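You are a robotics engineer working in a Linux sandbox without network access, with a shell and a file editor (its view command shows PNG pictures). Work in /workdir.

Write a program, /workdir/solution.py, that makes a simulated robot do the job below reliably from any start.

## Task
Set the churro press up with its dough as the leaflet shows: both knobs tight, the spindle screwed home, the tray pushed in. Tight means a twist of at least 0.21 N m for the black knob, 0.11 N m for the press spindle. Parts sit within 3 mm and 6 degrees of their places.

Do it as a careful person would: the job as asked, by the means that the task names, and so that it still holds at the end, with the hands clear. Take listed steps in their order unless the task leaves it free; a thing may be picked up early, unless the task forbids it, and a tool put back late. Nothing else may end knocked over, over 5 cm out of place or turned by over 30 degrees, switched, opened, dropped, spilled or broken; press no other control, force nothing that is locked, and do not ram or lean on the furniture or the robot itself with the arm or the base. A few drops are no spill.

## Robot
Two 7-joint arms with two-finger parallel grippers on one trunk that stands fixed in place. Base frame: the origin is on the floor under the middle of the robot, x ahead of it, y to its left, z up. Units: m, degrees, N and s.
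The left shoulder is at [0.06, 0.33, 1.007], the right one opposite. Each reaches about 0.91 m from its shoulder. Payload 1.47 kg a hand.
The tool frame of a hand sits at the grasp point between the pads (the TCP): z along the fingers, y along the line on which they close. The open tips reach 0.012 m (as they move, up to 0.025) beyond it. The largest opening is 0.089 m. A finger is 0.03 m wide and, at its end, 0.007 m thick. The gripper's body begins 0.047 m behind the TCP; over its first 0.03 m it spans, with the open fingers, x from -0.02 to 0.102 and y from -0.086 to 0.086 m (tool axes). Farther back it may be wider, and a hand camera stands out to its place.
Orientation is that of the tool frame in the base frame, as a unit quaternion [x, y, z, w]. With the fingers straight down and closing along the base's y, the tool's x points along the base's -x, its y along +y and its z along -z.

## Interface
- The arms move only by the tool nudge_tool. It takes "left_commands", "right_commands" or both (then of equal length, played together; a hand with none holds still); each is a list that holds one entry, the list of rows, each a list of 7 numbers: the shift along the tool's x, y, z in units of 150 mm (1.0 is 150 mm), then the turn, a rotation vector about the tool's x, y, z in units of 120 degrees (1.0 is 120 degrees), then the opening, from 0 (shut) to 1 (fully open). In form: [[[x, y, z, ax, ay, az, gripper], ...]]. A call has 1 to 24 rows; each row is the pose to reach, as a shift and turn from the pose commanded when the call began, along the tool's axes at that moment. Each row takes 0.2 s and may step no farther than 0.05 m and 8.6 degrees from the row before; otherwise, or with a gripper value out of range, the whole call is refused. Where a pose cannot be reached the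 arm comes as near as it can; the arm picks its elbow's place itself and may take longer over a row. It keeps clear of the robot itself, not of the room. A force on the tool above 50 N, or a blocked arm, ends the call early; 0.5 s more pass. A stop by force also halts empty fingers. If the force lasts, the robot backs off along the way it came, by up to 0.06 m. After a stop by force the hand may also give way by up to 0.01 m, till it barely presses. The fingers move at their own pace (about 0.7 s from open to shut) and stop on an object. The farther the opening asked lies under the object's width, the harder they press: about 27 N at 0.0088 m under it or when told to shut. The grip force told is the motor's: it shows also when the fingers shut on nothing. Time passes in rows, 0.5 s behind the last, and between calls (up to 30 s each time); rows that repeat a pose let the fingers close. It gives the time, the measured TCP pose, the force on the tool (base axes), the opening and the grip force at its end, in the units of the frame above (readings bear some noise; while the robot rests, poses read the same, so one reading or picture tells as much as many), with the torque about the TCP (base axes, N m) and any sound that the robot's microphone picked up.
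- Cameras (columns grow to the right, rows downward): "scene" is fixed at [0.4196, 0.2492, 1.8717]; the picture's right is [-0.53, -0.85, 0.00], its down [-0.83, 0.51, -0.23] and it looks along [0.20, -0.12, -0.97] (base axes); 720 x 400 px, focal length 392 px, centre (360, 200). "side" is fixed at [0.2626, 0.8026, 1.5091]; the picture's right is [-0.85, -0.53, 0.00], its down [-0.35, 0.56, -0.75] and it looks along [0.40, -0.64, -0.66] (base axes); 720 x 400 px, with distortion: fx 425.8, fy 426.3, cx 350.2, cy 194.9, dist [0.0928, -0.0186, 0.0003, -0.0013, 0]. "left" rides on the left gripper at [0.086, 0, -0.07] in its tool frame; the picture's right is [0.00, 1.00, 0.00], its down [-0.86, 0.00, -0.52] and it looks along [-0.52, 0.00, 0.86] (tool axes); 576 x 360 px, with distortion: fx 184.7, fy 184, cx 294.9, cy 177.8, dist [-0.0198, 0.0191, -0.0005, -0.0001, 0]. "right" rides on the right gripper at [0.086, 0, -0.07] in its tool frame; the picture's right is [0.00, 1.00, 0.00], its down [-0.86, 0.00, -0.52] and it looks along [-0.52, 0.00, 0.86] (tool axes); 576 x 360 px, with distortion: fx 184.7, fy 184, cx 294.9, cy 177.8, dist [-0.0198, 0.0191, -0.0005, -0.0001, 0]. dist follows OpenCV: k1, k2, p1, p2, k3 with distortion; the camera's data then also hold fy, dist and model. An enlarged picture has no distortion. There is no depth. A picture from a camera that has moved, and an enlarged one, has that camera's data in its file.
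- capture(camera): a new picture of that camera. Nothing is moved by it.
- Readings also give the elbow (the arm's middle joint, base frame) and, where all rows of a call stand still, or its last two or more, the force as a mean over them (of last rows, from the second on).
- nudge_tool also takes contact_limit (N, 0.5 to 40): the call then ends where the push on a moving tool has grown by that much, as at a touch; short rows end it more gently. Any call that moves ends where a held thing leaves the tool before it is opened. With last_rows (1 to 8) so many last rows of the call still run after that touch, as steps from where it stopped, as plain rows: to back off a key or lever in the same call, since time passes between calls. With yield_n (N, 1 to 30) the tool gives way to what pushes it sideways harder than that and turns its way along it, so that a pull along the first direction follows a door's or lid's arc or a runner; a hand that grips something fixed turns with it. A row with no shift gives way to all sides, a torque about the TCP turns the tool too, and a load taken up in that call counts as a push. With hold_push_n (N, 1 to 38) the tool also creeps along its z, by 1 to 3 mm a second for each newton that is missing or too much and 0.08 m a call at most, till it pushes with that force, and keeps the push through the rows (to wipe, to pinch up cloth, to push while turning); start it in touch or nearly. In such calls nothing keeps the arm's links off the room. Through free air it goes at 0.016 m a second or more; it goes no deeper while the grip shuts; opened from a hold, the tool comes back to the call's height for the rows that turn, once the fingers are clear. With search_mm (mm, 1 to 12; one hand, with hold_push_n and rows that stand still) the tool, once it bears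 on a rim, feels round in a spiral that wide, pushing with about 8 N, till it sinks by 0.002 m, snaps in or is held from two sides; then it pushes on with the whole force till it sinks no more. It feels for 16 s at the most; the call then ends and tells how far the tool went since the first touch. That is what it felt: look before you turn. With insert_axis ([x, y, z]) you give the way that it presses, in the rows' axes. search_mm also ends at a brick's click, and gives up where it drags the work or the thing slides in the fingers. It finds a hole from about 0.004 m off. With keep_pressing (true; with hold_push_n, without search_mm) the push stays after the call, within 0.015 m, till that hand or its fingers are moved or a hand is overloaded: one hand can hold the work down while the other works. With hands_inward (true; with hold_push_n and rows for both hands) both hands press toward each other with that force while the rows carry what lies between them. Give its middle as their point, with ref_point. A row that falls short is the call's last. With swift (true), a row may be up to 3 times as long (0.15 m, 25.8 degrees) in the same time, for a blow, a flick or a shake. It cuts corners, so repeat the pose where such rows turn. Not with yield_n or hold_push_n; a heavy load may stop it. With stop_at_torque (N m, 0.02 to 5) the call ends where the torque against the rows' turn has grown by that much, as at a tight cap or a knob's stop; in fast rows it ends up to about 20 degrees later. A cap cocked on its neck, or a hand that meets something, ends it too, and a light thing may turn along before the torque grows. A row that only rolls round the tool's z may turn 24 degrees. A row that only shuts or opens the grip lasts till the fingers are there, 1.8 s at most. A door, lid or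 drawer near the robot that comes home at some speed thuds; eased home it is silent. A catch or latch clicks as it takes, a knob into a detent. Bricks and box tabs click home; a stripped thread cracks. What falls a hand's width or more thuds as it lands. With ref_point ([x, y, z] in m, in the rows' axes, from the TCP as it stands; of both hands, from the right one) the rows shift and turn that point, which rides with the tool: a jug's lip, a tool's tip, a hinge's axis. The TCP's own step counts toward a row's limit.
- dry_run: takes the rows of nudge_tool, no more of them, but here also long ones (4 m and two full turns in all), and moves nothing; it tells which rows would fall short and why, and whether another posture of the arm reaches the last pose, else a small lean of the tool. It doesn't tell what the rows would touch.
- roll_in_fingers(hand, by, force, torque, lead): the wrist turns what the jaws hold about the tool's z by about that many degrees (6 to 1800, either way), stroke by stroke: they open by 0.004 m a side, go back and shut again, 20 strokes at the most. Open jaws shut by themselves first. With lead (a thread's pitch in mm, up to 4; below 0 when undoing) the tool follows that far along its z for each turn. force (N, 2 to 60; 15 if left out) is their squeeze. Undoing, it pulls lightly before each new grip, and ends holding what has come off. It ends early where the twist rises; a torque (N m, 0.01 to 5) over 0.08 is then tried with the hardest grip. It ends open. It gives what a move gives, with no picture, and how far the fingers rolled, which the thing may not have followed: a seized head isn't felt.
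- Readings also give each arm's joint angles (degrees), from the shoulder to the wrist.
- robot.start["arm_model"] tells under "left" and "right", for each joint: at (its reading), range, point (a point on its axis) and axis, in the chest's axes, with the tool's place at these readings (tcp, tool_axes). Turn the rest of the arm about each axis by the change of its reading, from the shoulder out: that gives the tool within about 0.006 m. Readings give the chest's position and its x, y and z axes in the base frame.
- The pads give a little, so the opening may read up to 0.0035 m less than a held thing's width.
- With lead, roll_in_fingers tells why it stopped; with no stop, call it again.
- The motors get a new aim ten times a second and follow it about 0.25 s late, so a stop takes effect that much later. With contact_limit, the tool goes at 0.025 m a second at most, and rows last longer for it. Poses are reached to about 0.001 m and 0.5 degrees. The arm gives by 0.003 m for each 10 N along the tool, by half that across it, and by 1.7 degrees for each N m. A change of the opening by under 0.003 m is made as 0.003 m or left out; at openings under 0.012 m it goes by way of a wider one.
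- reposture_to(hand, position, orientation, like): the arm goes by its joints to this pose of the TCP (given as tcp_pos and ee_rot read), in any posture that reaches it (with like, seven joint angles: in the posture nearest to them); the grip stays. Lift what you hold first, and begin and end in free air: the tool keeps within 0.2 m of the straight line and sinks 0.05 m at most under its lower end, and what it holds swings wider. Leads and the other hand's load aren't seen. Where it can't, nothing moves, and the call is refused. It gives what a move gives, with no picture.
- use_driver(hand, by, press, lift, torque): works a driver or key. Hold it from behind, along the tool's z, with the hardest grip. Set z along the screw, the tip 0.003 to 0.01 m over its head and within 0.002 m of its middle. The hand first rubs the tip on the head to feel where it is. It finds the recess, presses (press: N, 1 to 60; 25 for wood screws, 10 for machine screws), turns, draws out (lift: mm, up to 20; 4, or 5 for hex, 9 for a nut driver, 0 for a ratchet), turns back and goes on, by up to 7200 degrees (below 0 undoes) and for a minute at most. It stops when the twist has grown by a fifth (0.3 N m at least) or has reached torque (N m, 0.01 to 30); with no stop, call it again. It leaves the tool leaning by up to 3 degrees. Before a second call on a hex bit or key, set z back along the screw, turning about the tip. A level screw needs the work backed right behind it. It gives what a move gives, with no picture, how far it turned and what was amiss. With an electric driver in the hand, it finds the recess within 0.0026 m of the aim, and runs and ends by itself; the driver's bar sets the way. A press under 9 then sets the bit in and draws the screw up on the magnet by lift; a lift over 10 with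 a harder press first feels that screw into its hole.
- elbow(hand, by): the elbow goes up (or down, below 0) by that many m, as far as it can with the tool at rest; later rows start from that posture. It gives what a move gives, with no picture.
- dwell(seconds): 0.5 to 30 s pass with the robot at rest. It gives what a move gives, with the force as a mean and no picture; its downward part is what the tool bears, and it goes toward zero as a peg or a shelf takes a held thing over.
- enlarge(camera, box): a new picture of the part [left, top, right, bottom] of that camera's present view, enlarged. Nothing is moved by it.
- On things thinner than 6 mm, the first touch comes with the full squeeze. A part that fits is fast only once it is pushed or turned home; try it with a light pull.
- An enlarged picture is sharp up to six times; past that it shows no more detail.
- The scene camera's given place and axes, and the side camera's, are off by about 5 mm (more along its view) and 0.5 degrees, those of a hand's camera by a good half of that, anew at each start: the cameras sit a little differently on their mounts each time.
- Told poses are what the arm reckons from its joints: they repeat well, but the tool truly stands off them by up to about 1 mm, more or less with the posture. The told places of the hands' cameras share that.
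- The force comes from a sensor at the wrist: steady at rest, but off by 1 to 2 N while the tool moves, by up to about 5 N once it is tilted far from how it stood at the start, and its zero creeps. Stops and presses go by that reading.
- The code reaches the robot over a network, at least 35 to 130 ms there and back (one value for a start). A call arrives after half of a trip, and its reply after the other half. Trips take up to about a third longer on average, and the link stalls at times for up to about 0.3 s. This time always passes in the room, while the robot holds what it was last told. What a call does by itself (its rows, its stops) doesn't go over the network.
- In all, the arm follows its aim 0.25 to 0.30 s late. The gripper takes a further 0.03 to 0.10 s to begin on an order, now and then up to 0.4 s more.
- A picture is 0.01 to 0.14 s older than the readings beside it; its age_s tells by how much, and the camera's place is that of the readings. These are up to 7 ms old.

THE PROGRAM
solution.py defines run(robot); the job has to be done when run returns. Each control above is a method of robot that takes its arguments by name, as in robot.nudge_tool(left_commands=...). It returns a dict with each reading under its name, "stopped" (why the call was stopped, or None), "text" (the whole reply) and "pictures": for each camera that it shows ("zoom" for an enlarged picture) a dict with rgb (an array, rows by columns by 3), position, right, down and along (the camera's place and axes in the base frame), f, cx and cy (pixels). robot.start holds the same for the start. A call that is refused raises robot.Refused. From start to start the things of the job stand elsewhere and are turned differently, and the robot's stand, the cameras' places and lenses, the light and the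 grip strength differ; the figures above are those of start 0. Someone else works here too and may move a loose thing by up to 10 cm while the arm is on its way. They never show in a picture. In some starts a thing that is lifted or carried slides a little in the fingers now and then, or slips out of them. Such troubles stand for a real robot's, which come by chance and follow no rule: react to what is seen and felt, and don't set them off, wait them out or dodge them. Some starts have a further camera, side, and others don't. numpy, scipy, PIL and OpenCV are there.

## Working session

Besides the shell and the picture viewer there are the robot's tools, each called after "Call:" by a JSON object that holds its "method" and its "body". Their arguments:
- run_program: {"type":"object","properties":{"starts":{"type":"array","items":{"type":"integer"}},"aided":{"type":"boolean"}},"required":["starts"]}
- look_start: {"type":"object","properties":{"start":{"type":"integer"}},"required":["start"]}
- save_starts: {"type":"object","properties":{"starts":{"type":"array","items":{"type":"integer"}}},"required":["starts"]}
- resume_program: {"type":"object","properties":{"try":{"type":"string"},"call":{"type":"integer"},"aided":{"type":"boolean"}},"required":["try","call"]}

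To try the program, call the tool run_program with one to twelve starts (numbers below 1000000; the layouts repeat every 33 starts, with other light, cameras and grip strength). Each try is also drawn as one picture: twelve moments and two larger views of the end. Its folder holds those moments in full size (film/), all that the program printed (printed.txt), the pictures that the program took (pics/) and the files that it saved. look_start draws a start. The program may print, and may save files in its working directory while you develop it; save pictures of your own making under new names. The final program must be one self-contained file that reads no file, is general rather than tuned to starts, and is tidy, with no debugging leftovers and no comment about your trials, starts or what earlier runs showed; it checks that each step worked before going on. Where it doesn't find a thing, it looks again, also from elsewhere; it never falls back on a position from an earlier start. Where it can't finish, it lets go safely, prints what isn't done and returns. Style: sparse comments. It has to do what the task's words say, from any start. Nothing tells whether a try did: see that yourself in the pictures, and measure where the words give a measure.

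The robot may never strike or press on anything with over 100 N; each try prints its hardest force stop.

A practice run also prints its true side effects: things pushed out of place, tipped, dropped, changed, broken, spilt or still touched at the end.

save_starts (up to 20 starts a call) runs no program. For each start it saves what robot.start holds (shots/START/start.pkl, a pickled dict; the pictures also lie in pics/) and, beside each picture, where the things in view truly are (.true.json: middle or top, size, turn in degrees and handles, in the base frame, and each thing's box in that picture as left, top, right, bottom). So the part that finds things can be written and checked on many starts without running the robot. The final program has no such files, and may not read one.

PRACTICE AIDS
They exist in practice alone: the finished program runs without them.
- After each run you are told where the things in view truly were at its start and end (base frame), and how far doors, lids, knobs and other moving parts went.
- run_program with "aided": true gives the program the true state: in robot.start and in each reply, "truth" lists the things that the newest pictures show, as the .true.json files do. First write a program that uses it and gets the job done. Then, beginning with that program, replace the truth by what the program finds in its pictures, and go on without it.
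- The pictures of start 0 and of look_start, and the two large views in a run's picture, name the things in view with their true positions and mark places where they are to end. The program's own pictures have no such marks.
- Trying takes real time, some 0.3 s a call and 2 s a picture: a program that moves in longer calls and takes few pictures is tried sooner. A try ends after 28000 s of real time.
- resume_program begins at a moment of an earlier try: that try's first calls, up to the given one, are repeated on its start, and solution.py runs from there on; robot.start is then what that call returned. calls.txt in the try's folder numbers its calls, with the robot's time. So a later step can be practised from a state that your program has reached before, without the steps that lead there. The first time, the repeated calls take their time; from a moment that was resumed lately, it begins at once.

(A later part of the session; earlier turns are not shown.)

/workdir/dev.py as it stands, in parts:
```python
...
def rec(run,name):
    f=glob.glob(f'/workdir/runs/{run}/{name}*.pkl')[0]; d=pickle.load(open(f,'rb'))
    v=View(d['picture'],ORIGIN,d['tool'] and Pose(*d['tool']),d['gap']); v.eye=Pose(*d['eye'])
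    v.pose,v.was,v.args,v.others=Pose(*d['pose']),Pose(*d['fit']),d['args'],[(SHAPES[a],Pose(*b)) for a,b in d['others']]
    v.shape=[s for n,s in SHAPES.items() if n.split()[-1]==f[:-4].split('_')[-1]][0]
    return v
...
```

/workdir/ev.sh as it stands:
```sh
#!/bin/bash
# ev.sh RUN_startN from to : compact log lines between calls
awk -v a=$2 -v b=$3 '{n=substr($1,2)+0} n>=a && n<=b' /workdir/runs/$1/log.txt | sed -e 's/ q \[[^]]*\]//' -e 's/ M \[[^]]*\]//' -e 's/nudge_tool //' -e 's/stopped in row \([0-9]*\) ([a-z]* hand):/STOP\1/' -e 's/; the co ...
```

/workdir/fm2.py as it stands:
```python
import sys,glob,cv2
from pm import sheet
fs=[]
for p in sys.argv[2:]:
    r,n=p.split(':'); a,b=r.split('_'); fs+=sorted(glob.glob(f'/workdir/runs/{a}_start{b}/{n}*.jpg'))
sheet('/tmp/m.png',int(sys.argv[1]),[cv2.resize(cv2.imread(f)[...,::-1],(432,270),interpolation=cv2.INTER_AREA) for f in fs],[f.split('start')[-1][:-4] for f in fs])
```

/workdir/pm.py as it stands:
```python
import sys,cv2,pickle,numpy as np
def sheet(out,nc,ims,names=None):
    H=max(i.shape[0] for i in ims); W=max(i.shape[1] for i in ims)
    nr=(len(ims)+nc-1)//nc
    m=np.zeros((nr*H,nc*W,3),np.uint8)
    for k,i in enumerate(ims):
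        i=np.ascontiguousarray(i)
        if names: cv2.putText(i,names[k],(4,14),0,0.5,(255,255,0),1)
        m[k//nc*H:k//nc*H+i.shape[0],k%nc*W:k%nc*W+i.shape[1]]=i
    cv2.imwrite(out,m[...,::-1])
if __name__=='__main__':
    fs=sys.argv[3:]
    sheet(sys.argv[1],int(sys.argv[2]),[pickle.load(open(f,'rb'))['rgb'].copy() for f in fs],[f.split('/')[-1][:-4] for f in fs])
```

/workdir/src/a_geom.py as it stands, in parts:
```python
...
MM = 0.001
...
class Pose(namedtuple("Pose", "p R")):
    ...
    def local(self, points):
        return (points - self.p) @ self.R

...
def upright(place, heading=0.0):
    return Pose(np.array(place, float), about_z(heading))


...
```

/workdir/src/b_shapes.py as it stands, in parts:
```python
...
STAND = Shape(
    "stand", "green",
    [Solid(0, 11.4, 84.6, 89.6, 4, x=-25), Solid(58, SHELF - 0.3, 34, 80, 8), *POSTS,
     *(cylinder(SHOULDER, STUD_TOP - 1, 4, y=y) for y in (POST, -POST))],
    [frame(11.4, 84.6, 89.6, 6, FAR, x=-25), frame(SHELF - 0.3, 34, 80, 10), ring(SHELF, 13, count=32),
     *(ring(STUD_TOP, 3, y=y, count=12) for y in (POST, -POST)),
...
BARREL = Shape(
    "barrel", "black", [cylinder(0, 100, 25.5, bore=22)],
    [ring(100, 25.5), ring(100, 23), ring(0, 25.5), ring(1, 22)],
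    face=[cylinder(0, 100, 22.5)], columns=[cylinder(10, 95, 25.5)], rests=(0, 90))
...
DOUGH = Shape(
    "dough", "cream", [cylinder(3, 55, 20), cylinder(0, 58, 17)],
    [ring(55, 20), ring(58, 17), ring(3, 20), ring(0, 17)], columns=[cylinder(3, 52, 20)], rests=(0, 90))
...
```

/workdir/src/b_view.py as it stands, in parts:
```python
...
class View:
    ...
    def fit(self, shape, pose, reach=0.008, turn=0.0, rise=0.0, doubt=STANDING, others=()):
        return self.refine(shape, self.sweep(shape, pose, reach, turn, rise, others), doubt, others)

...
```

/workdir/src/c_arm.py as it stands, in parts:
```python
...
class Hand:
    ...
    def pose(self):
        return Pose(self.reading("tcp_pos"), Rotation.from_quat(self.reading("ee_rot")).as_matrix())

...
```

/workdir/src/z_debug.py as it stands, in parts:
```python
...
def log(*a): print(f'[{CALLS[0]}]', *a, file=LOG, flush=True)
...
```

```bash
cd /workdir && grep -v TRUTH runs/029_start4/log.txt | grep -v FIT | sed -n 5,22p | cut -c1-200; sed -n 12,18p runs/029_start4/calls.txt;  grep -A14 "ERR 0" runs/029_start4/log.txt | grep TB | cut -c1-120; echo; ./ev.sh 029_start1 245 260; ls runs/029_start0/pics | sed -n 9,200p | tr '\n' ' ' | cut -c1-1500
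```

```text
[8] nudge_tool l [ 699.9  122.2 1008.8] F [-0.1  0.1  0.4] M [0.03, 0.0, 0.0] gap 88.8 0.1 q [ -2  27  20  82  10  54 -50]   
[10] nudge_tool l [609.6 139.2 979.2] F [-0.3  0.1  0.2] M [0.04, 0.01, 0.01] gap 88.8 0.0 q [-30   9  61 133  56 -17 -54]   
[12] nudge_tool l [645.3  82.9 997.7] F [ 0.  -0.2 -0.1] M [0.05, -0.02, 0.02] gap 88.8 0.0 q [  24   51   33   49  116  -74 -103]   
[14] nudge_tool l [ 643.8   84.2 1039.4] F [-0.3  0.5  0.4] M [-0.03, -0.01, -0.03] gap 88.8 0.1 q [  24   59   54   32   98  -86 -111]   
[15] nudge_tool l [ 643.1   83.3 1041. ] F [ 0.1 -0.3  0.1] M [0.06, 0.01, 0.03] gap 88.8 0.1 q [  27   61   54   24   97  -86 -115]   
[16] nudge_tool l [ 643.1   83.5 1041.9] F [ 0.1 -0.2 -0.1] M [0.05, 0.01, 0.02] gap 88.8 0.1 q [  27   61   54   25   97  -86 -115]   
[16] ERR 0 <run_path>.Retry: the left hand did not get there (None)
[16] Traceback (most recent call last):
  TB   File "solution.py", line 1452, in run
  TB     held,_=job.take(hand,thing,seat)
  TB            ~~~~~~~~^^^^^^^^^^^^^^^^^
  TB   File "solution.py", line 1442, in g
  TB     return method(s, hand, thing, *a, **k)
  TB   File "solution.py", line 1098, in take
  TB     if thing.trust < 0 or not self.find(hand, thing):
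  TB                               ~~~~~~~~~^^^^^^^^^^^^^
  TB   File "solution.py", line 901, in find
  TB     return any(thing in self.look_over(hand, place, 0.34)
12 22.0 s nudge_tool
13 22.1 s enlarge
14 25.0 s nudge_tool
15 25.8 s nudge_tool
16 26.9 s nudge_tool
17 30.6 s reposture_to
18 32.5 s reposture_to
  TB   File "solution.py", line 1452, in run
  TB     held,_=job.take(hand,thing,seat)
  TB            ~~~~~~~~^^^^^^^^^^^^^^^^^
  TB   File "solution.py", line 1442, in g
  TB     return method(s, hand, thing, *a, **k)
  TB   File "solution.py", line 1098, in take
  TB     if thing.trust < 0 or not self.find(hand, thing):
  TB                               ~~~~~~~~~^^^^^^^^^^^^^
  TB   File "solution.py", line 901, in find
  TB     return any(thing in self.look_over(hand, place, 0.34)
  TB                and (apart(place, thing.pose.p) < 0.1 or thing in self.look_over(hand, thing.pose.p, 0.34))
  TB                for place in self.places(hand, thing, 3))
  TB   File "solution.py", line 901, in <genexpr>

[245] T [0.689,-0.214,0.751] -117.0 0 [0.74,0.763]
[245] T [0.538,-0.2,0.751] -85.0 0 [0.74,0.763]
[246] r [ 663.5 80.8 1009. ] F [ 0.3 0.2 -0.1] gap 88.8 0.1 
[248] r [592.6 20.1 979.2] F [0.1 0.5 0.7] gap 88.8 0.1 
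[250] r [660.8 13.6 997.5] F [-0.2 0.1 -0.1] gap 88.8 0.0 
[251] FIT f017_stand calibrate fit match 0.80 [679.78 78.3 731.1 ] h0.8 t0.4 d [-0.66 -0.2 -8.9 ]
[251] FIT f018_stand calibrate fit match 0.79 [677.96 78.89 732.04] h1.0 t0.4 d [-2.47 0.39 -7.96]
[251] FIT f019_stand calibrate fit match 0.82 [682.33 79.75 731.69] h0.9 t0.2 d [ 1.9 1.26 -8.31]
[251] FIT f020_stand calibrate fit match 0.89 [681.45 79.9 730.81] h0.8 t0.2 d [ 1.01 1.41 -9.19]
[251] FIT f021_stand calibrate fit match 0.80 [680.03 80.05 739.27] h1.0 t0.1 d [-0.12 0.03 -0.26]
[251] FIT f022_stand calibrate fit match 0.79 [680.15 79.97 740.06] h1.1 t0.1 d [-0. -0.05 0.52]
[251] FIT f023_stand calibrate fit match 0.82 [680.13 79.83 739.71] h1.1 t0.1 d [-0.02 -0.19 0.17]
[251] FIT f024_stand calibrate fit match 0.89 [680.14 80.24 739.05] h1.0 t0.1 d [-0.02 0.23 -0.48]
[251] FIT f025_stand calibrate fit match 0.80 [680.01 80.05 739.3 ] h1.0 t0.1 d [-0.11 0.02 -0.26]
[251] FIT f026_stand calibrate fit match 0.79 [680.15 79.99 740.07] h1.1 t0.1 d [ 0.03 -0.04 0.51]
[251] FIT f027_stand calibrate fit match 0.82 [680.11 79.83 739.7 ] h1.2 t0.1 d [-0.01 -0.19 0.15]
[251] FIT f028_stand calibrate fit match 0.89 [680.12 80.23 739.08] h1.0 t0.1 d [-0. 0.2 -0.48]
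[252] r [ 660.9 13.1 1060.3] F [0.5 0.3 0.1] gap 88.8 0.0 
[253] reposture_to r [ 694.7 -163.7 1010.3] F [0.1 0.2 0.3] gap 88.8 0.0 
[255] reposture_to r [ 592.8 -230.8 1009.9] F [0.2 0.4 0.4] gap 88.8 0.0 
[257] r [ 591.8 -232. 1010.2] F [0.1 0.1 0.3] gap 44.1 0.1 
[258] r [ 684.1 -210.3 999.8] F [0. 0.6 0.1] gap 44.1 0.1 
[259] r [ 683.5 -210.5 809.3] F [0. 0.5 0.4] gap 44.1 0.0 
[259] T [0.63,-0.21,0.751] -118.0 0 [0.74,0.763]
[260] T [0.618,-0.209,0.752] -118.0 2 [0.74,0.764]
[260] FIT f029_knob loose fit match 0.00 [ 701. -203.15 739.55] h-21.7 t0.0 d [12. 10. 0.]
[260] ERR 1 <run_path>.Retry: the knob is not where it was
[260] Traceback (most recent call last):
004_zoom.json 004_zoom.png 006_zoom.json 006_zoom.png 009_zoom.json 009_zoom.png 011_zoom.json 011_zoom.png 014_zoom.json 014_zoom.png 016_zoom.json 016_zoom.png 019_zoom.json 019_zoom.png 023_zoom.json 023_zoom.png 028_zoom.json 028_zoom.png 031_zoom.json 031_zoom.png 035_zoom.json 035_zoom.png 041_zoom.json 041_zoom.png 044_zoom.json 044_zoom.png 046_zoom.json 046_zoom.png 048_zoom.json 048_zoom.png 051_zoom.json 051_zoom.png 074_zoom.json 074_zoom.png 076_zoom.json 076_zoom.png 079_zoom.json 079_zoom.png 081_zoom.json 081_zoom.png 084_zoom.json 084_zoom.png 086_zoom.json 086_zoom.png 088_zoom.json 088_zoom.png 091_zoom.json 091_zoom.png 093_zoom.json 093_zoom.png 095_zoom.json 095_zoom.png 100_zoom.json 100_zoom.png 104_zoom.json 104_zoom.png 107_zoom.json 107_zoom.png 108_zoom.json 108_zoom.png 116_zoom.json 116_zoom.png 119_zoom.json 119_zoom.png 121_zoom.json 121_zoom.png 123_zoom.json 123_zoom.png 125_zoom.json 125_zoom.png 129_zoom.json 129_zoom.png 131_zoom.json 131_zoom.png 136_zoom.json 136_zoom.png 139_zoom.json 139_zoom.png 143_zoom.json 143_zoom.png 149_zoom.json 149_zoom.png 152_zoom.json 152_zoom.png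 154_zoom.json 154_zoom.png 156_zoom.json 156_zoom.png 159_zoom.json 159_zoom.png 178_zoom.json 178_zoom.png 181_zoom.json 181_zoom.png 183_zoom.json 183_zoom.png 185_zoom.json 185_zoom.png 187_zoom.json 187_zoom.png 190_zoom.json 190_zoom.png 192_zoom.json 192_zoom.png 194_zoom.json 194_zoom.png 197_zoom.json 197_zoom.png 199_zoom.json 199_zoom.png 201_zoom.json 2
```

```bash
cd /workdir && ./ev.sh 029_start8 37 58 170; grep "TURN" runs/029_start8/log.txt | head -1; ./ev.sh 029_start0 131 148 150 | grep -v "0.576"
```

```text
[37] T [0.743,0.293,0.766] -100.0 90 [0.74,0.791]
[37] LEAD 1.58 0.62 [695.42 298.2 762.67] h80.5 t87.7
[38] reposture_to l [ 499.9 330.4 1010.1] F [ 0.1 -0.3 -0.5] gap 60.0 0.1 
[39] TURN [695.42 298.2 765.48] h80.5 t87.7 -> [529.87 289.88 840.06] h-60.0 t179.9 pick [ 0.89 0.13 -0.43] [ 0.44 -0.49 0.75] place [-0.54 0. -0.84] [ 0.84 0. -0.54] in 
[40] l [ 500.9 330. 1010.3] F [ 0. 0. -0.7] gap 62.8 0.1 
[41] reposture_to l [ 704.8 288.9 1060.2] F [ 0.3 -0.4 -1.5] gap 62.8 0.0 
[42] l [705. 286.5 860.9] F [ 0.3 -0.3 -1.5] gap 62.8 0.0 
[43] l [705.2 288.3 815.8] F [ 0.1 -0.3 -1.6] gap 62.8 0.1 
[44] l [705.1 287.2 781. ] F [ 0.2 -0.2 -1.3] gap 62.8 0.0 cl4 
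[44] T [0.743,0.293,0.765] -100.0 90 [0.74,0.791]
[45] l [705.5 287.8 781.5] F [ 0.1 -0.1 1.4] gap 50.4 27.9 
[45] T [0.743,0.292,0.765] -99.0 90 [0.74,0.791]
[46] l [704.2 288.3 860.1] F [ 0.1 -0.4 -3.5] gap 50.0 26.1 
[46] T [0.742,0.294,0.841] -95.0 96 [0.809,0.873]
[47] l [ 705.6 287.5 1060.7] F [ 0.3 -0.3 -3.5] gap 50.0 25.9 
[47] T [0.743,0.294,1.042] -95.0 96 [1.01,1.074]
[48] reposture_to l [ 537.4 290.5 1060.2] F [-0.4 -0.2 -2. ] gap 50.0 26.6 
[48] T [0.514,0.29,1.025] -56.0 172 [0.971,1.08]
[49] l [545.7 289.8 905. ] F [-0.5 0.1 -1.5] gap 50.0 26.7 
[49] T [0.522,0.29,0.87] -56.0 171 [0.816,0.925]
[50] l [547.5 289.9 860.9] F [-0.5 0. -1.5] gap 50.0 26.5 
[50] T [0.524,0.29,0.826] -56.0 171 [0.771,0.881]
[51] l [547.4 289.8 828.2] F [-0.9 0. 0.3] gap 50.0 26.8 cl4 STOP13 
[51] T [0.524,0.29,0.793] -56.0 171 [0.739,0.848]
[52] l [547.4 289.8 828.2] F [-0.5 0. 0.5] gap 62.8 0.0 ['heard: thud']
[52] T [0.097,0.29,0.083] -117.0 41 [0.022,0.144]
[53] l [546.9 289.9 908.8] F [-0.5 -0.2 0.3] gap 62.8 0.1 ['heard: thud']
[53] T [-0.453,0.29,0.026] -90.0 90 [-0.01,0.061]
[54] l [ 536.7 290.8 1060.4] F [-0.5 -0.1 0.6] gap 62.8 0.2 
[55] reposture_to l [ 429.7 298.5 1010.4] F [ 0.2 -0.1 -0.4] gap 62.8 0.1 
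[57] reposture_to l [ 451.9 486.3 1009.8] F [ 0.4 0. -0.6] gap 62.8 0.0 
[39] TURN [695.42 298.2  765.48] h80.5 t87.7 -> [529.87 289.88 840.06] h-60.0 t179.9 pick [ 0.89  0.13 -0.43] [ 0.44 -0.49  0.75] place [-0.54  0.   -0.84] [ 0.84  0.   -0.54] in hand [ 6.18  0.   41.73] 0.051000000000000004
[131] T [0.696,-0.152,0.751] -12.0 180 [0.74,0.763]
[131] TURN [ 694.39 -150.36 763.63] h-102.4 t177.7 -> [ 537.27 -382.52 760.93] h72.5 t110.2 pick [-0.15 0.08 -0.98] [ 0.85 -0.49 -0.17] place [-0.42 0
[132] r [ 500.3 -329.8 1010.1] F [ 0.1 0.3 -0.1] gap 38.0 0.1 
[133] reposture_to r [ 623.1 -174.8 1059.9] F [ 0.1 0.2 -0.7] gap 38.0 0.0 
[134] r [ 699.3 -152.4 848.1] F [-0.1 0.1 -0.5] gap 38.0 0.0 
[135] r [ 700.7 -153.9 803.7] F [ 0. 0.3 -0.3] gap 38.0 0.0 
[136] r [ 699. -153.2 768. ] F [-0.2 -0.1 -0.4] gap 38.0 0.0 cl4 
[137] r [ 699.2 -153.2 768.3] F [-0.3 0.1 -0.1] gap 31.6 27.3 
[137] T [0.696,-0.151,0.752] -12.0 180 [0.74,0.763]
[138] r [ 699.9 -153.1 848.6] F [-0.3 0.2 -0.2] gap 31.6 26.6 
[138] T [0.696,-0.151,0.832] -12.0 180 [0.82,0.843]
[139] r [ 622.3 -174.2 1059.9] F [ 0. 0.3 -0.7] gap 31.6 26.2 
[139] T [0.619,-0.172,1.043] -12.0 180 [1.032,1.055]
[140] reposture_to r [ 538.4 -384. 1060.4] F [-0.6 -0.3 -0.6] gap 31.3 26.8 
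[140] T [0.531,-0.372,1.05] 170.0 113 [1.027,1.073]
[141] r [ 536.2 -384.8 844.6] F [-0.3 -0.3 -0.6] gap 31.3 27.2 
[141] T [0.529,-0.373,0.834] 169.0 112 [0.811,0.857]
[142] r [ 538.8 -383.5 800.7] F [-0.5 0.2 -0.7] gap 31.3 27.2 
[142] T [0.532,-0.372,0.79] 169.0 113 [0.767,0.813]
[143] r [ 538.3 -384.2 769.7] F [-0.1 0.1 -0.2] gap 31.3 26.3 cl4 STOP13 
[143] T [0.532,-0.372,0.759] 169.0 113 [0.736,0.782]
[144] r [ 538.3 -384.2 769.7] F [-0.4 -0.1 -0.4] gap 40.9 0.1 
[144] T [0.539,-0.389,0.753] -103.0 55 [0.73,0.776]
[145] r [ 538.5 -384.7 848.5] F [-0.4 0.2 -0.8] gap 40.9 0.0 
[146] r [ 538.1 -384.8 1060.2] F [-0.4 0. -0.6] gap 40.9 0.1 
[147] reposture_to r [ 437.8 -371.7 1009.4] F [ 0.2 0.5 -0.2] gap 40.9 0.0 
```

```bash
cd /workdir && sed -n 148,156p runs/029_start0/calls.txt | head -2; python3 - <<'E'
import cv2,glob,numpy as np
from pm import sheet
fs=[f'runs/029_start0/pics/{n}_zoom.png' for n in (178,181,183,185)]+[f'runs/029_start0/pics/{n}_zoom.png' for n in (199,201)]
print(fs)
ims=[cv2.resize((255*(cv2.imread(f)[...,::-1]/255.)**.7).astype(np.uint8),(432,270)) for f in fs]
sheet('/tmp/m.png',3,ims,[f[-12:] for f in fs])
E
```

```text
148 271.9 s enlarge
149 280.3 s reposture_to
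['runs/029_start0/pics/178_zoom.png', 'runs/029_start0/pics/181_zoom.png', 'runs/029_start0/pics/183_zoom.png', 'runs/029_start0/pics/185_zoom.png', 'runs/029_start0/pics/199_zoom.png', 'runs/029_start0/pics/201_zoom.png']
```

View /tmp/m.png

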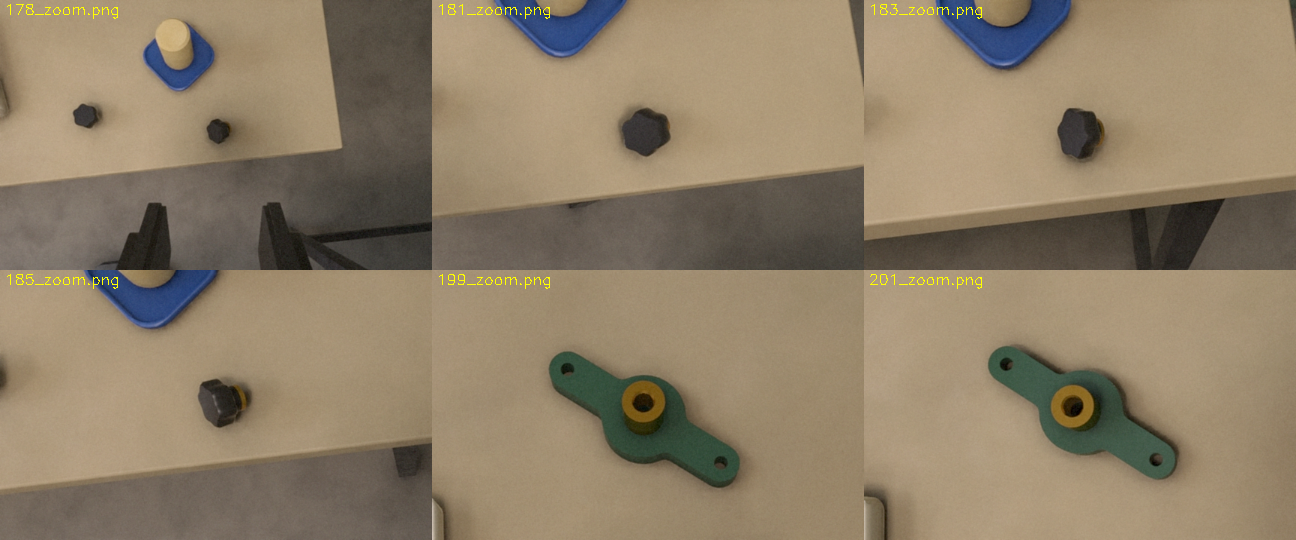

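```bash
cd /workdir && ./ev.sh 029_start4 205 226 150 | grep " T "; grep -n "enlarge" runs/029_start4/calls.txt | sed -n 1,200p | awk '{print $1}' | cut -d: -f2 | awk '{n++; if($1>=203&&$1<=207||$1>=228&&$1<=232) print n,$1}'; ls runs/029_start4/pics/*.png | sed -n 5,200p | awk '{n++; print n,$0}' | sed -n 60,72p
```

```text
[215] T [0.826,0.532,0.757] -62.0 180 [0.74,0.774]
[216] T [0.827,0.532,0.835] -62.0 180 [0.818,0.852]
[217] T [0.787,0.522,1.046] -62.0 180 [1.029,1.063]
[218] T [0.53,0.193,1.049] -169.0 123 [1.01,1.089]
[219] T [0.53,0.192,0.843] -171.0 123 [0.804,0.882]
[220] T [0.531,0.192,0.798] -171.0 123 [0.759,0.837]
[221] T [0.531,0.192,0.766] -171.0 123 [0.728,0.805]
[222] T [0.528,0.227,0.757] -130.0 180 [0.74,0.774]
57 203
58 205
59 207
62 228
63 230
64 232
60 runs/029_start4/pics/246_zoom.png
61 runs/029_start4/pics/264_zoom.png
62 runs/029_start4/pics/266_zoom.png
63 runs/029_start4/pics/269_zoom.png
64 runs/029_start4/pics/271_zoom.png
65 runs/029_start4/pics/273_zoom.png
66 runs/029_start4/pics/292_zoom.png
67 runs/029_start4/pics/294_zoom.png
68 runs/029_start4/pics/296_zoom.png
69 runs/029_start4/pics/298_zoom.png
70 runs/029_start4/pics/300_zoom.png
71 runs/029_start4/pics/319_zoom.png
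72 runs/029_start4/pics/321_zoom.png
```

```bash
cd /workdir && python3 - <<'E'
import cv2,glob,numpy as np
from pm import sheet
fs=[f'runs/029_start4/pics/{n}_zoom.png' for n in (269,271,273)]
ims=[cv2.resize((255*(cv2.imread(f)[...,::-1]/255.)**.7).astype(np.uint8)[60:300,96:480],(384,240)) for f in fs]
sheet('/tmp/m.png',3,ims,[f[-12:] for f in fs])
E
```

```text
(no output)
```

View /tmp/m.png

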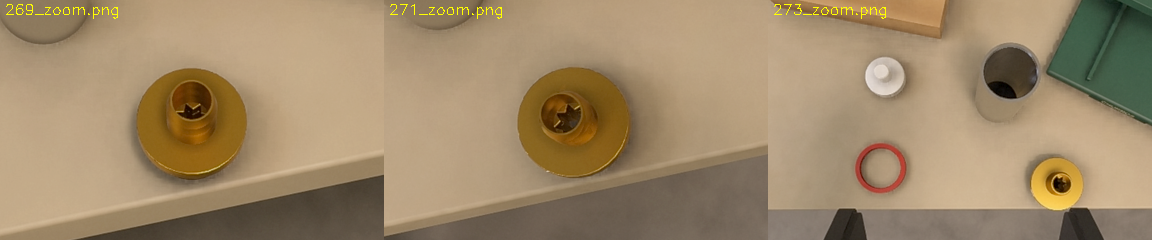

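```bash
cd /workdir && for n in die seal barrel dough piston yoke knob spindle tray; do echo -n "$n: "; grep -h "SEATED $n" runs/027_start*/log.txt | python3 -c "
import sys,re
o=[]
for l in sys.stdin:
    a=re.findall(r'\[([^\]]*)\]',l); d=[float(x) for x in a[2].split()]; o.append('%.1f/%+.1f/%s'%((d[0]**2+d[1]**2)**.5,d[2],l.split()[-1]))
print(' '.join(o))"; done; grep -h SCREWED runs/027_start*/log.txt | sed -e 's/  */ /g' | cut -d' ' -f3- | tr '\n' ';' | cut -c1-1800; echo; grep -h "TRAY\|DOWN" runs/027_start*/log.txt | sed -e 's/  */ /g' | cut -d' ' -f2- | tr '\n' ';'; echo; grep -h "MISSING" runs/027_start*/log.txt | awk '{a[$3]=a[$3]" "$4} END{for(k in a)print k,a[k]}'; grep RETRY runs/027_start*/log.txt | cut -c10-110 | head -30
```

```text
die: 0.3/+0.9/0.99 0.6/+0.5/0.98 0.8/-0.3/0.93 0.4/+0.3/0.95 0.7/-0.6/0.97 0.6/-0.5/0.96 0.5/-0.5/0.98 0.7/+0.9/0.96 0.2/-0.4/0.95 0.5/+0.7/0.95 0.2/+0.4/0.92 0.7/+0.7/0.99
seal: 0.8/+1.6/0.88 0.9/+1.8/0.9 1.0/+1.3/0.97 0.9/+1.4/0.93 0.9/+0.6/0.91 1.1/+0.6/0.9 1.5/+2.0/0.92 0.5/+1.4/0.86 0.8/+1.5/0.92 1.3/+2.3/0.92 0.9/+2.5/0.95 1.4/+1.3/0.9
barrel: 0.2/+0.6/0.95 0.4/+0.3/0.91 0.3/+0.2/0.84 0.5/-0.2/0.89 0.7/-0.0/0.92 0.7/+0.1/0.93 0.4/+0.7/0.94 0.4/+0.2/0.96 0.3/+0.6/0.98 0.6/+0.5/0.88 0.5/+0.1/0.95
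dough: 0.6/+0.0/0.99 1.9/+12.6/0.5 1.1/-3.0/0.65 2.3/+11.0/0.52 0.9/-0.1/0.95 0.9/+0.0/0.98 2.1/+13.8/0.53 1.9/+0.1/0.98 2.1/-0.1/0.96 1.3/+2.3/0.35 0.7/-0.2/1.0
piston: 1.1/+1.2/0.98 0.6/+0.9/1.0 1.0/+1.5/0.98 1.3/+1.4/1.0 0.7/+0.8/0.98 0.3/+0.8/0.98 0.1/+1.1/0.98 0.4/+1.8/1.0 1.6/+1.9/0.92 0.7/+1.4/0.68 1.3/+0.6/0.98
yoke: 0.6/+0.2/0.81 0.8/+1.1/0.8 0.4/+1.0/0.81 0.7/+0.1/0.78 0.8/+0.6/0.86 0.7/+0.3/0.93 0.7/+0.5/0.87 0.2/+0.1/0.82 0.8/+0.5/0.89 0.7/+0.8/0.83 1.0/-0.1/0.88
knob: 0.1/+1.3/0.94 0.6/+2.2/0.98 0.3/+0.8/1.0 0.2/+1.4/0.96 0.4/+1.0/0.98 0.4/-0.3/1.0 0.1/+3.0/0.9 0.5/+2.1/1.0 0.4/+0.6/0.94 0.6/+1.7/0.98 0.1/+2.8/1.0 0.4/+2.6/1.0 0.2/+1.8/1.0 0.7/-0.7/0.9 0.8/+1.7/1.0 0.2/+0.5/1.0 0.0/+0.1/0.92 0.7/-0.8/0.96 0.3/+2.1/0.98 0.4/+4.2/0.96
spindle: 0.8/-0.9/0.95 0.2/-0.1/0.96 0.6/-0.3/0.86 0.3/-0.8/0.93 1.1/-0.9/0.96 0.3/-0.4/0.95 0.6/-0.4/0.93 0.7/-0.7/0.91 0.5/-1.5/0.97
tray: 0.7/+0.1/0.95 1.1/+0.5/0.91 0.8/+0.3/0.99 0.3/+13.5/0.92 0.9/-0.5/0.99 0.5/+1.5/0.97 0.6/+0.1/0.96 0.2/+1.0/0.91 1.3/-0.1/0.93
knob [ 0.29 62.17 191.73] h21.1 t0.0 0.98 2220;knob [ 0.01 -61.93 186.76] h20.8 t0.0 0.81 2248;spindle [ -0.6 -0.15 177.73] h-4.7 t0.0 0.99 1437;knob [ 0.53 62.08 190.25] h-1.4 t0.0 0.92 2190;knob [ 0.17 -62.04 190.22] h-8.6 t0.0 0.85 2205;spindle [ 0.3 0.67 177.84] h-15.5 t0.0 0.89 1459;knob [ 0.44 62.23 191.75] h15.7 t0.0 0.94 2223;knob [ 0.66 -62.57 191.51] h12.1 t0.0 0.91 2226;spindle [ 0.32 1.1 178.01] h-9.9 t0.0 1.0 1451;knob [ 0.34 61.58 191.98] h22.5 t0.0 0.98 2307;knob [ 0.05 61.98 191.71] h30.5 t0.0 0.96 2199;knob [ -0.27 -61.85 191.81] h-32.5 t0.0 0.94 2208;spindle [ -0.64 1.05 177.59] h0.2 t0.0 0.97 1457;knob [ -0.39 62. 190.48] h-12.7 t0.0 0.9 2258;knob [ -0.35 -61.89 191.21] h-11.8 t0.0 0.96 2215;spindle [ -0.45 -0.16 177.64] h-14.8 t0.0 0.97 1425;knob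 [ 0.17 61.95 191.44] h6.5 t0.0 0.96 2200;knob [ -0.2 -62.04 191.84] h-17.5 t0.0 0.9 2394;spindle [ 0.29 -0.84 178.01] h15.8 t0.0 1.0 1459;knob [ 0.12 62.01 190.69] h33.1 t0.0 0.94 2197;knob [ 0.34 -62.1 192.2 ] h-26.9 t0.0 0.87 2187;spindle [ -0.45 0.29 178.13] h5.4 t0.0 0.95 1454;knob [ 0.17 62.09 191.25] h24.1 t0.0 0.98 2210;knob [ 0.17 -61.93 191.27] h19.3 t0.0 0.96 2221;spindle [ -0.89 1.19 177.72] h-4.8 t0.0 1.0 1554;knob [ 0.03 61.69 191.09] h5.6 t0.0 0.96 2358;knob [ 0.22 -62.43 191.16] h3.4 t0.0 0.92 2399;spindle [ -0.18 -0.76 177.63] h-21.2 t0.0 0.93 1449;

DOWN [-48.67 0.48 14.44] h-0.0 t0.2;TRAY [-28.16 0.48 14.74] h0.0 t0.1;DOWN [-49.54 1.34 14.43] h-0.2 t0.1;TRAY [-29.33 1.36 14.95] h-0.2 t0.2;DOWN [-49.66 0.07 9.93] h0.1 t0.3;TRAY [-27.03 -0.2 9.97] h0.0 t0.1;DOWN [-48.76 0.17 13.88] h-0.1 t0.2;TRAY [-30.54 0.66 14.28] h-0.0 t0.2;DOWN [-49.45 0.09 13.91] h0.2 t0.1;TRAY [-28.26 0.38 14. ] h0.1 t0.0;DOWN [-48.86 0.33 14.18] h-0.1 t0.1;TRAY [-29. 0.3 14.76] h-0.0 t0.1;DOWN [-48.69 0.04 13.96] h-0.0 t0.1;TRAY [-29.5 0.4 14.39] h0.1 t0.2;DOWN [-48.41 0.26 14.5 ] h-0.0 t0.1;TRAY [-28.74 0.67 15.4 ] h0.0 t0.1;DOWN [-49.29 0.05 14.36] h0.2 t0.3;TRAY [-28.97 0.86 14.94] h0.2 t0.2;
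spindle  -0.1 -1.2 -0.7 -0.4 -0.6 -0.8 -0.8 -0.7 0.1
yoke  -0.1 -0.3 0.1 -0.2 -0.2 -0.1 -0.3 0.4 -0.4 0.7 -0.2
barrel  0.1 -0.1 -0.5 -0.1 -0.2 0.0 0.1 -0.3 0.1 0.0 -0.3
dough  -2.8 -2.7 -2.5 -3.6 -3.0 -3.5 -3.1 -3.4 -3.1 -2.1 -3.0
die  0.2 0.3 0.0 -0.1 -0.0 -0.1 -1.6 0.2 0.0 -0.1 -0.2 0.3
piston  -2.9 -2.7 -3.6 -3.0 -2.7 -3.3 -3.0 -3.1 -2.8 -3.0 -3.1
knob  0.2 -0.4 0.1 -0.1 0.1 3.2 2.6 -0.4 -0.3 -0.3 -0.0 -0.7 -1.9 -0.2 -3.6 0.1 0.6 1.1 1.8 -0.5 -3.7 -3.0 -3.1 -2.7
seal  2.2 2.1 1.8 2.2 0.9 1.3 -3.1 2.5 1.3 1.4 1.2 0.7
start1/log.txt:[51] RETRY the seal is not where it was
start10/log.txt:[56] RETRY the seal is not in the fingers as it was
start10/log.txt:[106] RETRY the left hand did not get there (stopped in row 4 (left hand): the held t
start11/log.txt:[53] RETRY the left hand did not get there (stopped in row 4 (left hand): the held th
start11/log.txt:[62] RETRY the seal is not where it was
start12/log.txt:[142] RETRY the dough is not in the fingers as it was
start12/log.txt:[157] RETRY the right hand did not get there (stopped in row 3 (right hand): the held
start2/log.txt:[972] RETRY the knob does not follow the fingers
start2/log.txt:[1777] RETRY the knob does not follow the fingers
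start2/log.txt:[2369] RETRY the knob does not follow the fingers
start2/log.txt:[3903] RETRY the knob does not follow the fingers
start2/log.txt:[5041] RETRY the knob does not follow the fingers
start3/log.txt:[56] RETRY the left hand did not get there (stopped in row 4 (left hand): the held thi
start3/log.txt:[71] RETRY the seal is not in the fingers as it was
start4/log.txt:[1567] RETRY the left hand did not get there (stopped in row 5 (left hand): the held t
start5/log.txt:[1685] RETRY the knob does not follow the fingers
start6/log.txt:[235] RETRY the right hand did not get there (stopped in row 9 (right hand): the held 
start6/log.txt:[243] RETRY the knob is not where it was
start6/log.txt:[250] RETRY the knob is not where it was
start6/log.txt:[257] RETRY the knob is not where it was
start8/log.txt:[259] RETRY the knob is not where it was
start8/log.txt:[269] RETRY the knob is not where it was
start8/log.txt:[279] RETRY the knob is not where it was
start9/log.txt:[57] RETRY the left hand did not get there (stopped in row 4 (left hand): the held thi
start9/log.txt:[313] RETRY the knob does not go into its place
start9/log.txt:[3655] RETRY the knob does not follow the fingers
```

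```bash
cd /workdir && for d in runs/027_start*; do n=$(grep -B3 "SEATED dough" $d/log.txt | grep "FIT.*dough" | tail -1 | cut -d' ' -f3); [ -n "$n" ] && echo -n "027_${d##*start}:$n "; done > /tmp/l; cat /tmp/l; python3 fm2.py 4 $(cat /tmp/l)
```

```text
027_1:f071_dough 027_11:f073_dough 027_12:f076_dough 027_2:f070_dough 027_3:f076_dough 027_4:f066_dough 027_5:f070_dough 027_6:f069_dough 027_7:f070_dough 027_8:f070_dough 027_9:f072_dough 
```

View /tmp/m.png

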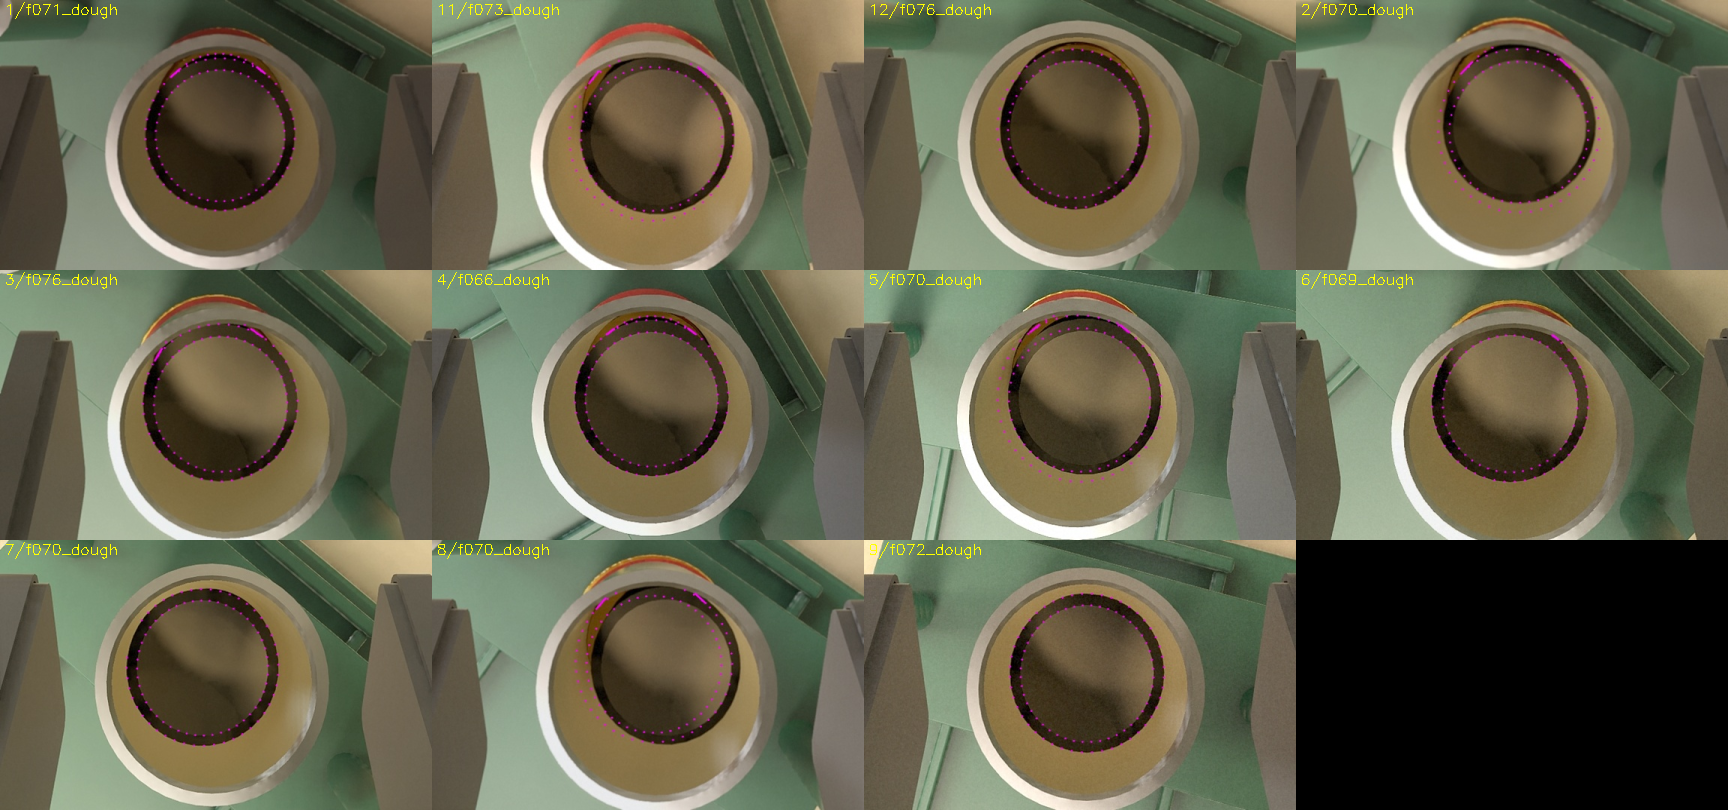

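```bash
cd /workdir && cat > t13.py <<'E'
from dev import *
import re
for p in open('/tmp/l').read().split():
    r,n=p.split(':'); s=r.split('_')[1]; v=rec(f'027_start{s}',n)
    stand=[po for sh,po in v.others if sh is STAND][0]; home=stand@upright([0,0,.088])
    f=v.fit(DOUGH,home,0.006,0,0,(3,3,0.5,0,0,0),v.others)
    b=v.fit(BARREL,stand@upright([0,0,.080]),0.004,0,0,(3,3,0.5,0,0,0),[o for o in v.others if o[0] is not BARREL])
    L=open(f'runs/027_start{s}/log.txt').read().split('SEATED dough')[0].split('\n')
    T=[l for l in L if 'TRUTH chilled' in l]; 
    B=[l for l in L if 'TRUTH press barrel' in l][-1]; D=[l for l in L if 'TRUTH star die' in l][-1]
    c=lambda l:np.array(eval(re.findall(r'\[[^\]]*,[^\]]*\]',l)[0]))*1e3
    print(s,stand.local(f.pose.p)/MM,round(f.match,2),'barrel',stand.local(b.pose.p)[:2]/MM,'| true dough-die',[(c(t)-c(D))[:2] for t in T[-4:]],T[-1].split()[-3],'barrel-die',(c(B)-c(D))[:2], 'h',round(stand.heading))
E
python3 t13.py
```

```text
1 [-0.44 -0.35 88.  ] 0.99 barrel [0.26 0.03] | true dough-die [array([-1.,  0.]), array([-1.,  0.]), array([-1.,  0.]), array([-1.,  0.])] 0 barrel-die [0. 0.] h 1
11 [ 2.25 -0.43 87.98] 0.98 barrel [0.29 0.15] | true dough-die [array([ 1., -2.]), array([ 1., -2.]), array([ 1., -2.]), array([ 1., -2.])] 0 barrel-die [-1.  0.] h -34
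12 [-0.71  1.21 87.97] 0.69 barrel [0.16 0.26] | true dough-die [array([-1.,  1.]), array([-1.,  1.]), array([-1.,  1.]), array([-1.,  1.])] 0 barrel-die [0. 1.] h 8
2 [ 1.62 -1.72 88.07] 0.98 barrel [0.99 0.09] | true dough-die [array([ 1., -1.]), array([ 1., -1.]), array([ 1., -1.]), array([ 1., -1.])] 0 barrel-die [0. 1.] h 6
3 [ 0.68  0.41 88.01] 0.98 barrel [ 0.58 -0.32] | true dough-die [array([0., 0.]), array([0., 0.]), array([0., 0.]), array([0., 0.])] 0 barrel-die [ 0. -1.] h -4
4 [ 0.53 -0.76 87.98] 1.0 barrel [0.69 0.07] | true dough-die [array([ 1., -1.]), array([ 1., -1.]), array([ 1., -1.]), array([ 1., -1.])] 0 barrel-die [1. 0.] h -27
5 [ 0.86 -2.57 88.04] 0.97 barrel [ 0.37 -0.42] | true dough-die [array([ 2., -2.]), array([ 2., -2.]), array([ 2., -2.]), array([ 2., -2.])] 0 barrel-die [0. 0.] h 25
6 [ 0.64  1.76 88.02] 0.97 barrel [-0.41  0.01] | true dough-die [array([1., 2.]), array([1., 2.]), array([1., 2.]), array([1., 2.])] 0 barrel-die [0. 0.] h -13
7 [-0.51  2.05 88.01] 0.97 barrel [0.24 0.08] | true dough-die [array([0., 3.]), array([0., 3.]), array([0., 3.]), array([0., 3.])] 0 barrel-die [0. 1.] h -8
8 [ 2.36 -3.38 87.99] 0.85 barrel [ 0.51 -0.82] | true dough-die [array([ 3., -3.]), array([ 3., -3.]), array([ 3., -3.]), array([ 3., -3.])] 0 barrel-die [ 1. -1.] h 4
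9 [ 0.7   0.07 87.95] 1.0 barrel [-0.04  0.39] | true dough-die [array([0., 0.]), array([0., 0.]), array([0., 0.]), array([0., 0.])] 0 barrel-die [-1.  1.] h 18
```

```bash
cd /workdir && for s in 8 5 7 11 2 3 9; do echo "== $s die $(grep 'TRUTH star die' runs/027_start$s/log.txt | tail -1 | cut -d' ' -f7-9)"; n=$(grep "MISSING dough" runs/027_start$s/log.txt | tail -1 | sed 's/\[\([0-9]*\)\].*/\1/'); awk -v a=$((n-1)) -v b=$((n+2)) '{n=substr($1,2)+0} n>=a && n<=b' runs/027_start$s/log.txt | grep -v MISSING | sed -e 's/ q \[[^]]*\]//' -e 's/ M \[[^]]*\]//' -e 's/nudge_tool //' -e 's/TRUTH chilled dough/T/' -e 's/  */ /g' | cut -c1-90 | paste - - ; done
```

```text
== 8 die [0.705, 0.147, 0.811]
[144] r [704. 145.1 992.2] F [ 0.3 -0.1 -0.4] gap 35.2 3.1 	[144] T [0.706, 0.147, 0.951] -65.0 0 [0.922, 0.98]
[145] r [703.8 145.6 951.4] F [-0.1 0.3 0.6] gap 34.0 0.2 {'contact_limit': 5} stopped in 	[145] T [0.708, 0.143, 0.857] -59.0 0 [0.828, 0.886]
[146] r [703.9 145.5 951.4] F [0.1 0.1 0.1] gap 47.6 0.0 	[146] T [0.708, 0.144, 0.857] -59.0 0 [0.828, 0.886]
[147] r [703.9 146. 991.6] F [ 0.1 -0.1 0.2] gap 47.6 0.1 	[147] T [0.708, 0.144, 0.857] -59.0 0 [0.828, 0.886]
== 5 die [0.663, 0.121, 0.811]
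[150] r [661.4 119.5 991.8] F [-0.4 -0.4 -1. ] gap 35.6 3.1 	[150] T [0.663, 0.121, 0.951] -76.0 0 [0.922, 0.98]
[151] r [661.7 119.4 950.8] F [-0.6 -0.3 -0.5] gap 35.6 3.5 {'contact_limit': 5} 	[151] T [0.664, 0.121, 0.91] -76.0 0 [0.881, 0.939]
[152] r [661.7 119.4 950.9] F [-0.5 -0.4 0.1] gap 48.5 0.0 	[152] T [0.665, 0.119, 0.857] -72.0 0 [0.828, 0.886]
[153] r [661.9 119.2 990.8] F [-0.4 -0.5 0. ] gap 48.5 0.0 	[153] T [0.665, 0.119, 0.857] -72.0 0 [0.828, 0.886]
== 7 die [0.732, 0.126, 0.811]
[142] r [727.9 124.3 992.2] F [ 0.7 -0.3 -0.3] gap 35.6 3.7 	[142] T [0.732, 0.127, 0.951] -62.0 0 [0.922, 0.981]
[143] r [728. 124.3 950.7] F [ 0.6 0.1 -0.4] gap 35.6 3.7 {'contact_limit': 5} 	[143] T [0.732, 0.127, 0.91] -62.0 0 [0.881, 0.939]
[144] r [728. 124.3 950.7] F [ 0.6 -0.1 0.3] gap 48.0 0.1 	[144] T [0.732, 0.129, 0.857] -64.0 0 [0.828, 0.886]
[145] r [727.8 124.5 990.7] F [ 0.8 -0.3 0.3] gap 48.0 0.1 	[145] T [0.732, 0.129, 0.857] -64.0 0 [0.828, 0.886]
== 11 die [0.687, 0.103, 0.811]
[166] r [685.3 102.9 992.2] F [-0.1 0.6 -1.1] gap 34.7 4.0 	[166] T [0.686, 0.103, 0.95] -85.0 0 [0.921, 0.98]
[167] r [686.2 103.5 951. ] F [ 0.1 0.4 -0.9] gap 34.7 3.8 {'contact_limit': 5} 	[167] T [0.686, 0.103, 0.909] -85.0 0 [0.88, 0.938]
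[168] r [686.2 103.5 951.2] F [-0.1 0.8 0.2] gap 48.4 0.1 	[168] T [0.688, 0.101, 0.857] -82.0 0 [0.828, 0.886]
[169] r [685.8 103.3 990.3] F [-0.1 0.7 -0.2] gap 48.4 0.1 	[169] T [0.688, 0.101, 0.857] -82.0 0 [0.828, 0.886]
== 2 die [0.681, 0.08, 0.811]
[143] r [678.1 79.1 992.2] F [-0.7 -0.5 -0.4] gap 35.7 2.9 	[143] T [0.681, 0.081, 0.951] -71.0 0 [0.922, 0.981]
[144] r [678. 79.3 950.1] F [-0.7 -0.1 0. ] gap 35.7 2.4 {'contact_limit': 5} 	[144] T [0.681, 0.081, 0.909] -71.0 0 [0.88, 0.939]
[145] r [678.1 79.4 950.2] F [-0.7 -0.2 0.6] gap 48.3 0.0 	[145] T [0.682, 0.079, 0.857] -68.0 0 [0.828, 0.886]
[146] r [677.5 79.1 990.6] F [-0.8 -0.2 0.5] gap 48.3 0.0 	[146] T [0.682, 0.079, 0.857] -68.0 0 [0.828, 0.886]
== 3 die [0.689, 0.095, 0.811]
[175] r [687.4 94.7 992.3] F [ 0. 0.3 -1.1] gap 35.3 3.5 	[175] T [0.689, 0.094, 0.952] -25.0 0 [0.923, 0.981]
[176] r [687.1 94.9 950.3] F [-0.1 -0.1 -1.5] gap 35.3 3.2 {'contact_limit': 5} 	[176] T [0.689, 0.095, 0.91] -25.0 0 [0.881, 0.939]
[177] r [687.1 94.9 950.3] F [ 0.1 -0.2 -0.7] gap 48.1 0.0 	[177] T [0.689, 0.095, 0.857] -20.0 0 [0.828, 0.886]
[178] r [687.2 94.4 990.5] F [ 0.1 -0.2 -0.6] gap 48.1 0.1 	[178] T [0.689, 0.095, 0.857] -20.0 0 [0.828, 0.886]
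== 9 die [0.736, 0.127, 0.811]
[159] r [732.5 124.7 991.4] F [ 0.1 0.5 -1.2] gap 35.3 3.4 	[159] T [0.736, 0.127, 0.951] -50.0 0 [0.922, 0.98]
[160] r [732.7 124.9 950.3] F [-0.1 0.6 -1. ] gap 35.3 2.9 {'contact_limit': 5} 	[160] T [0.736, 0.127, 0.91] -50.0 0 [0.881, 0.939]
[161] r [732.6 125. 950.5] F [ 0. 0.6 -0.4] gap 47.9 0.1 	[161] T [0.736, 0.127, 0.857] -46.0 0 [0.828, 0.886]
[162] r [732.7 124.7 990.1] F [ 0. 0.7 -0.4] gap 47.9 0.1 	[162] T [0.736, 0.127, 0.857] -46.0 0 [0.828, 0.886]
```

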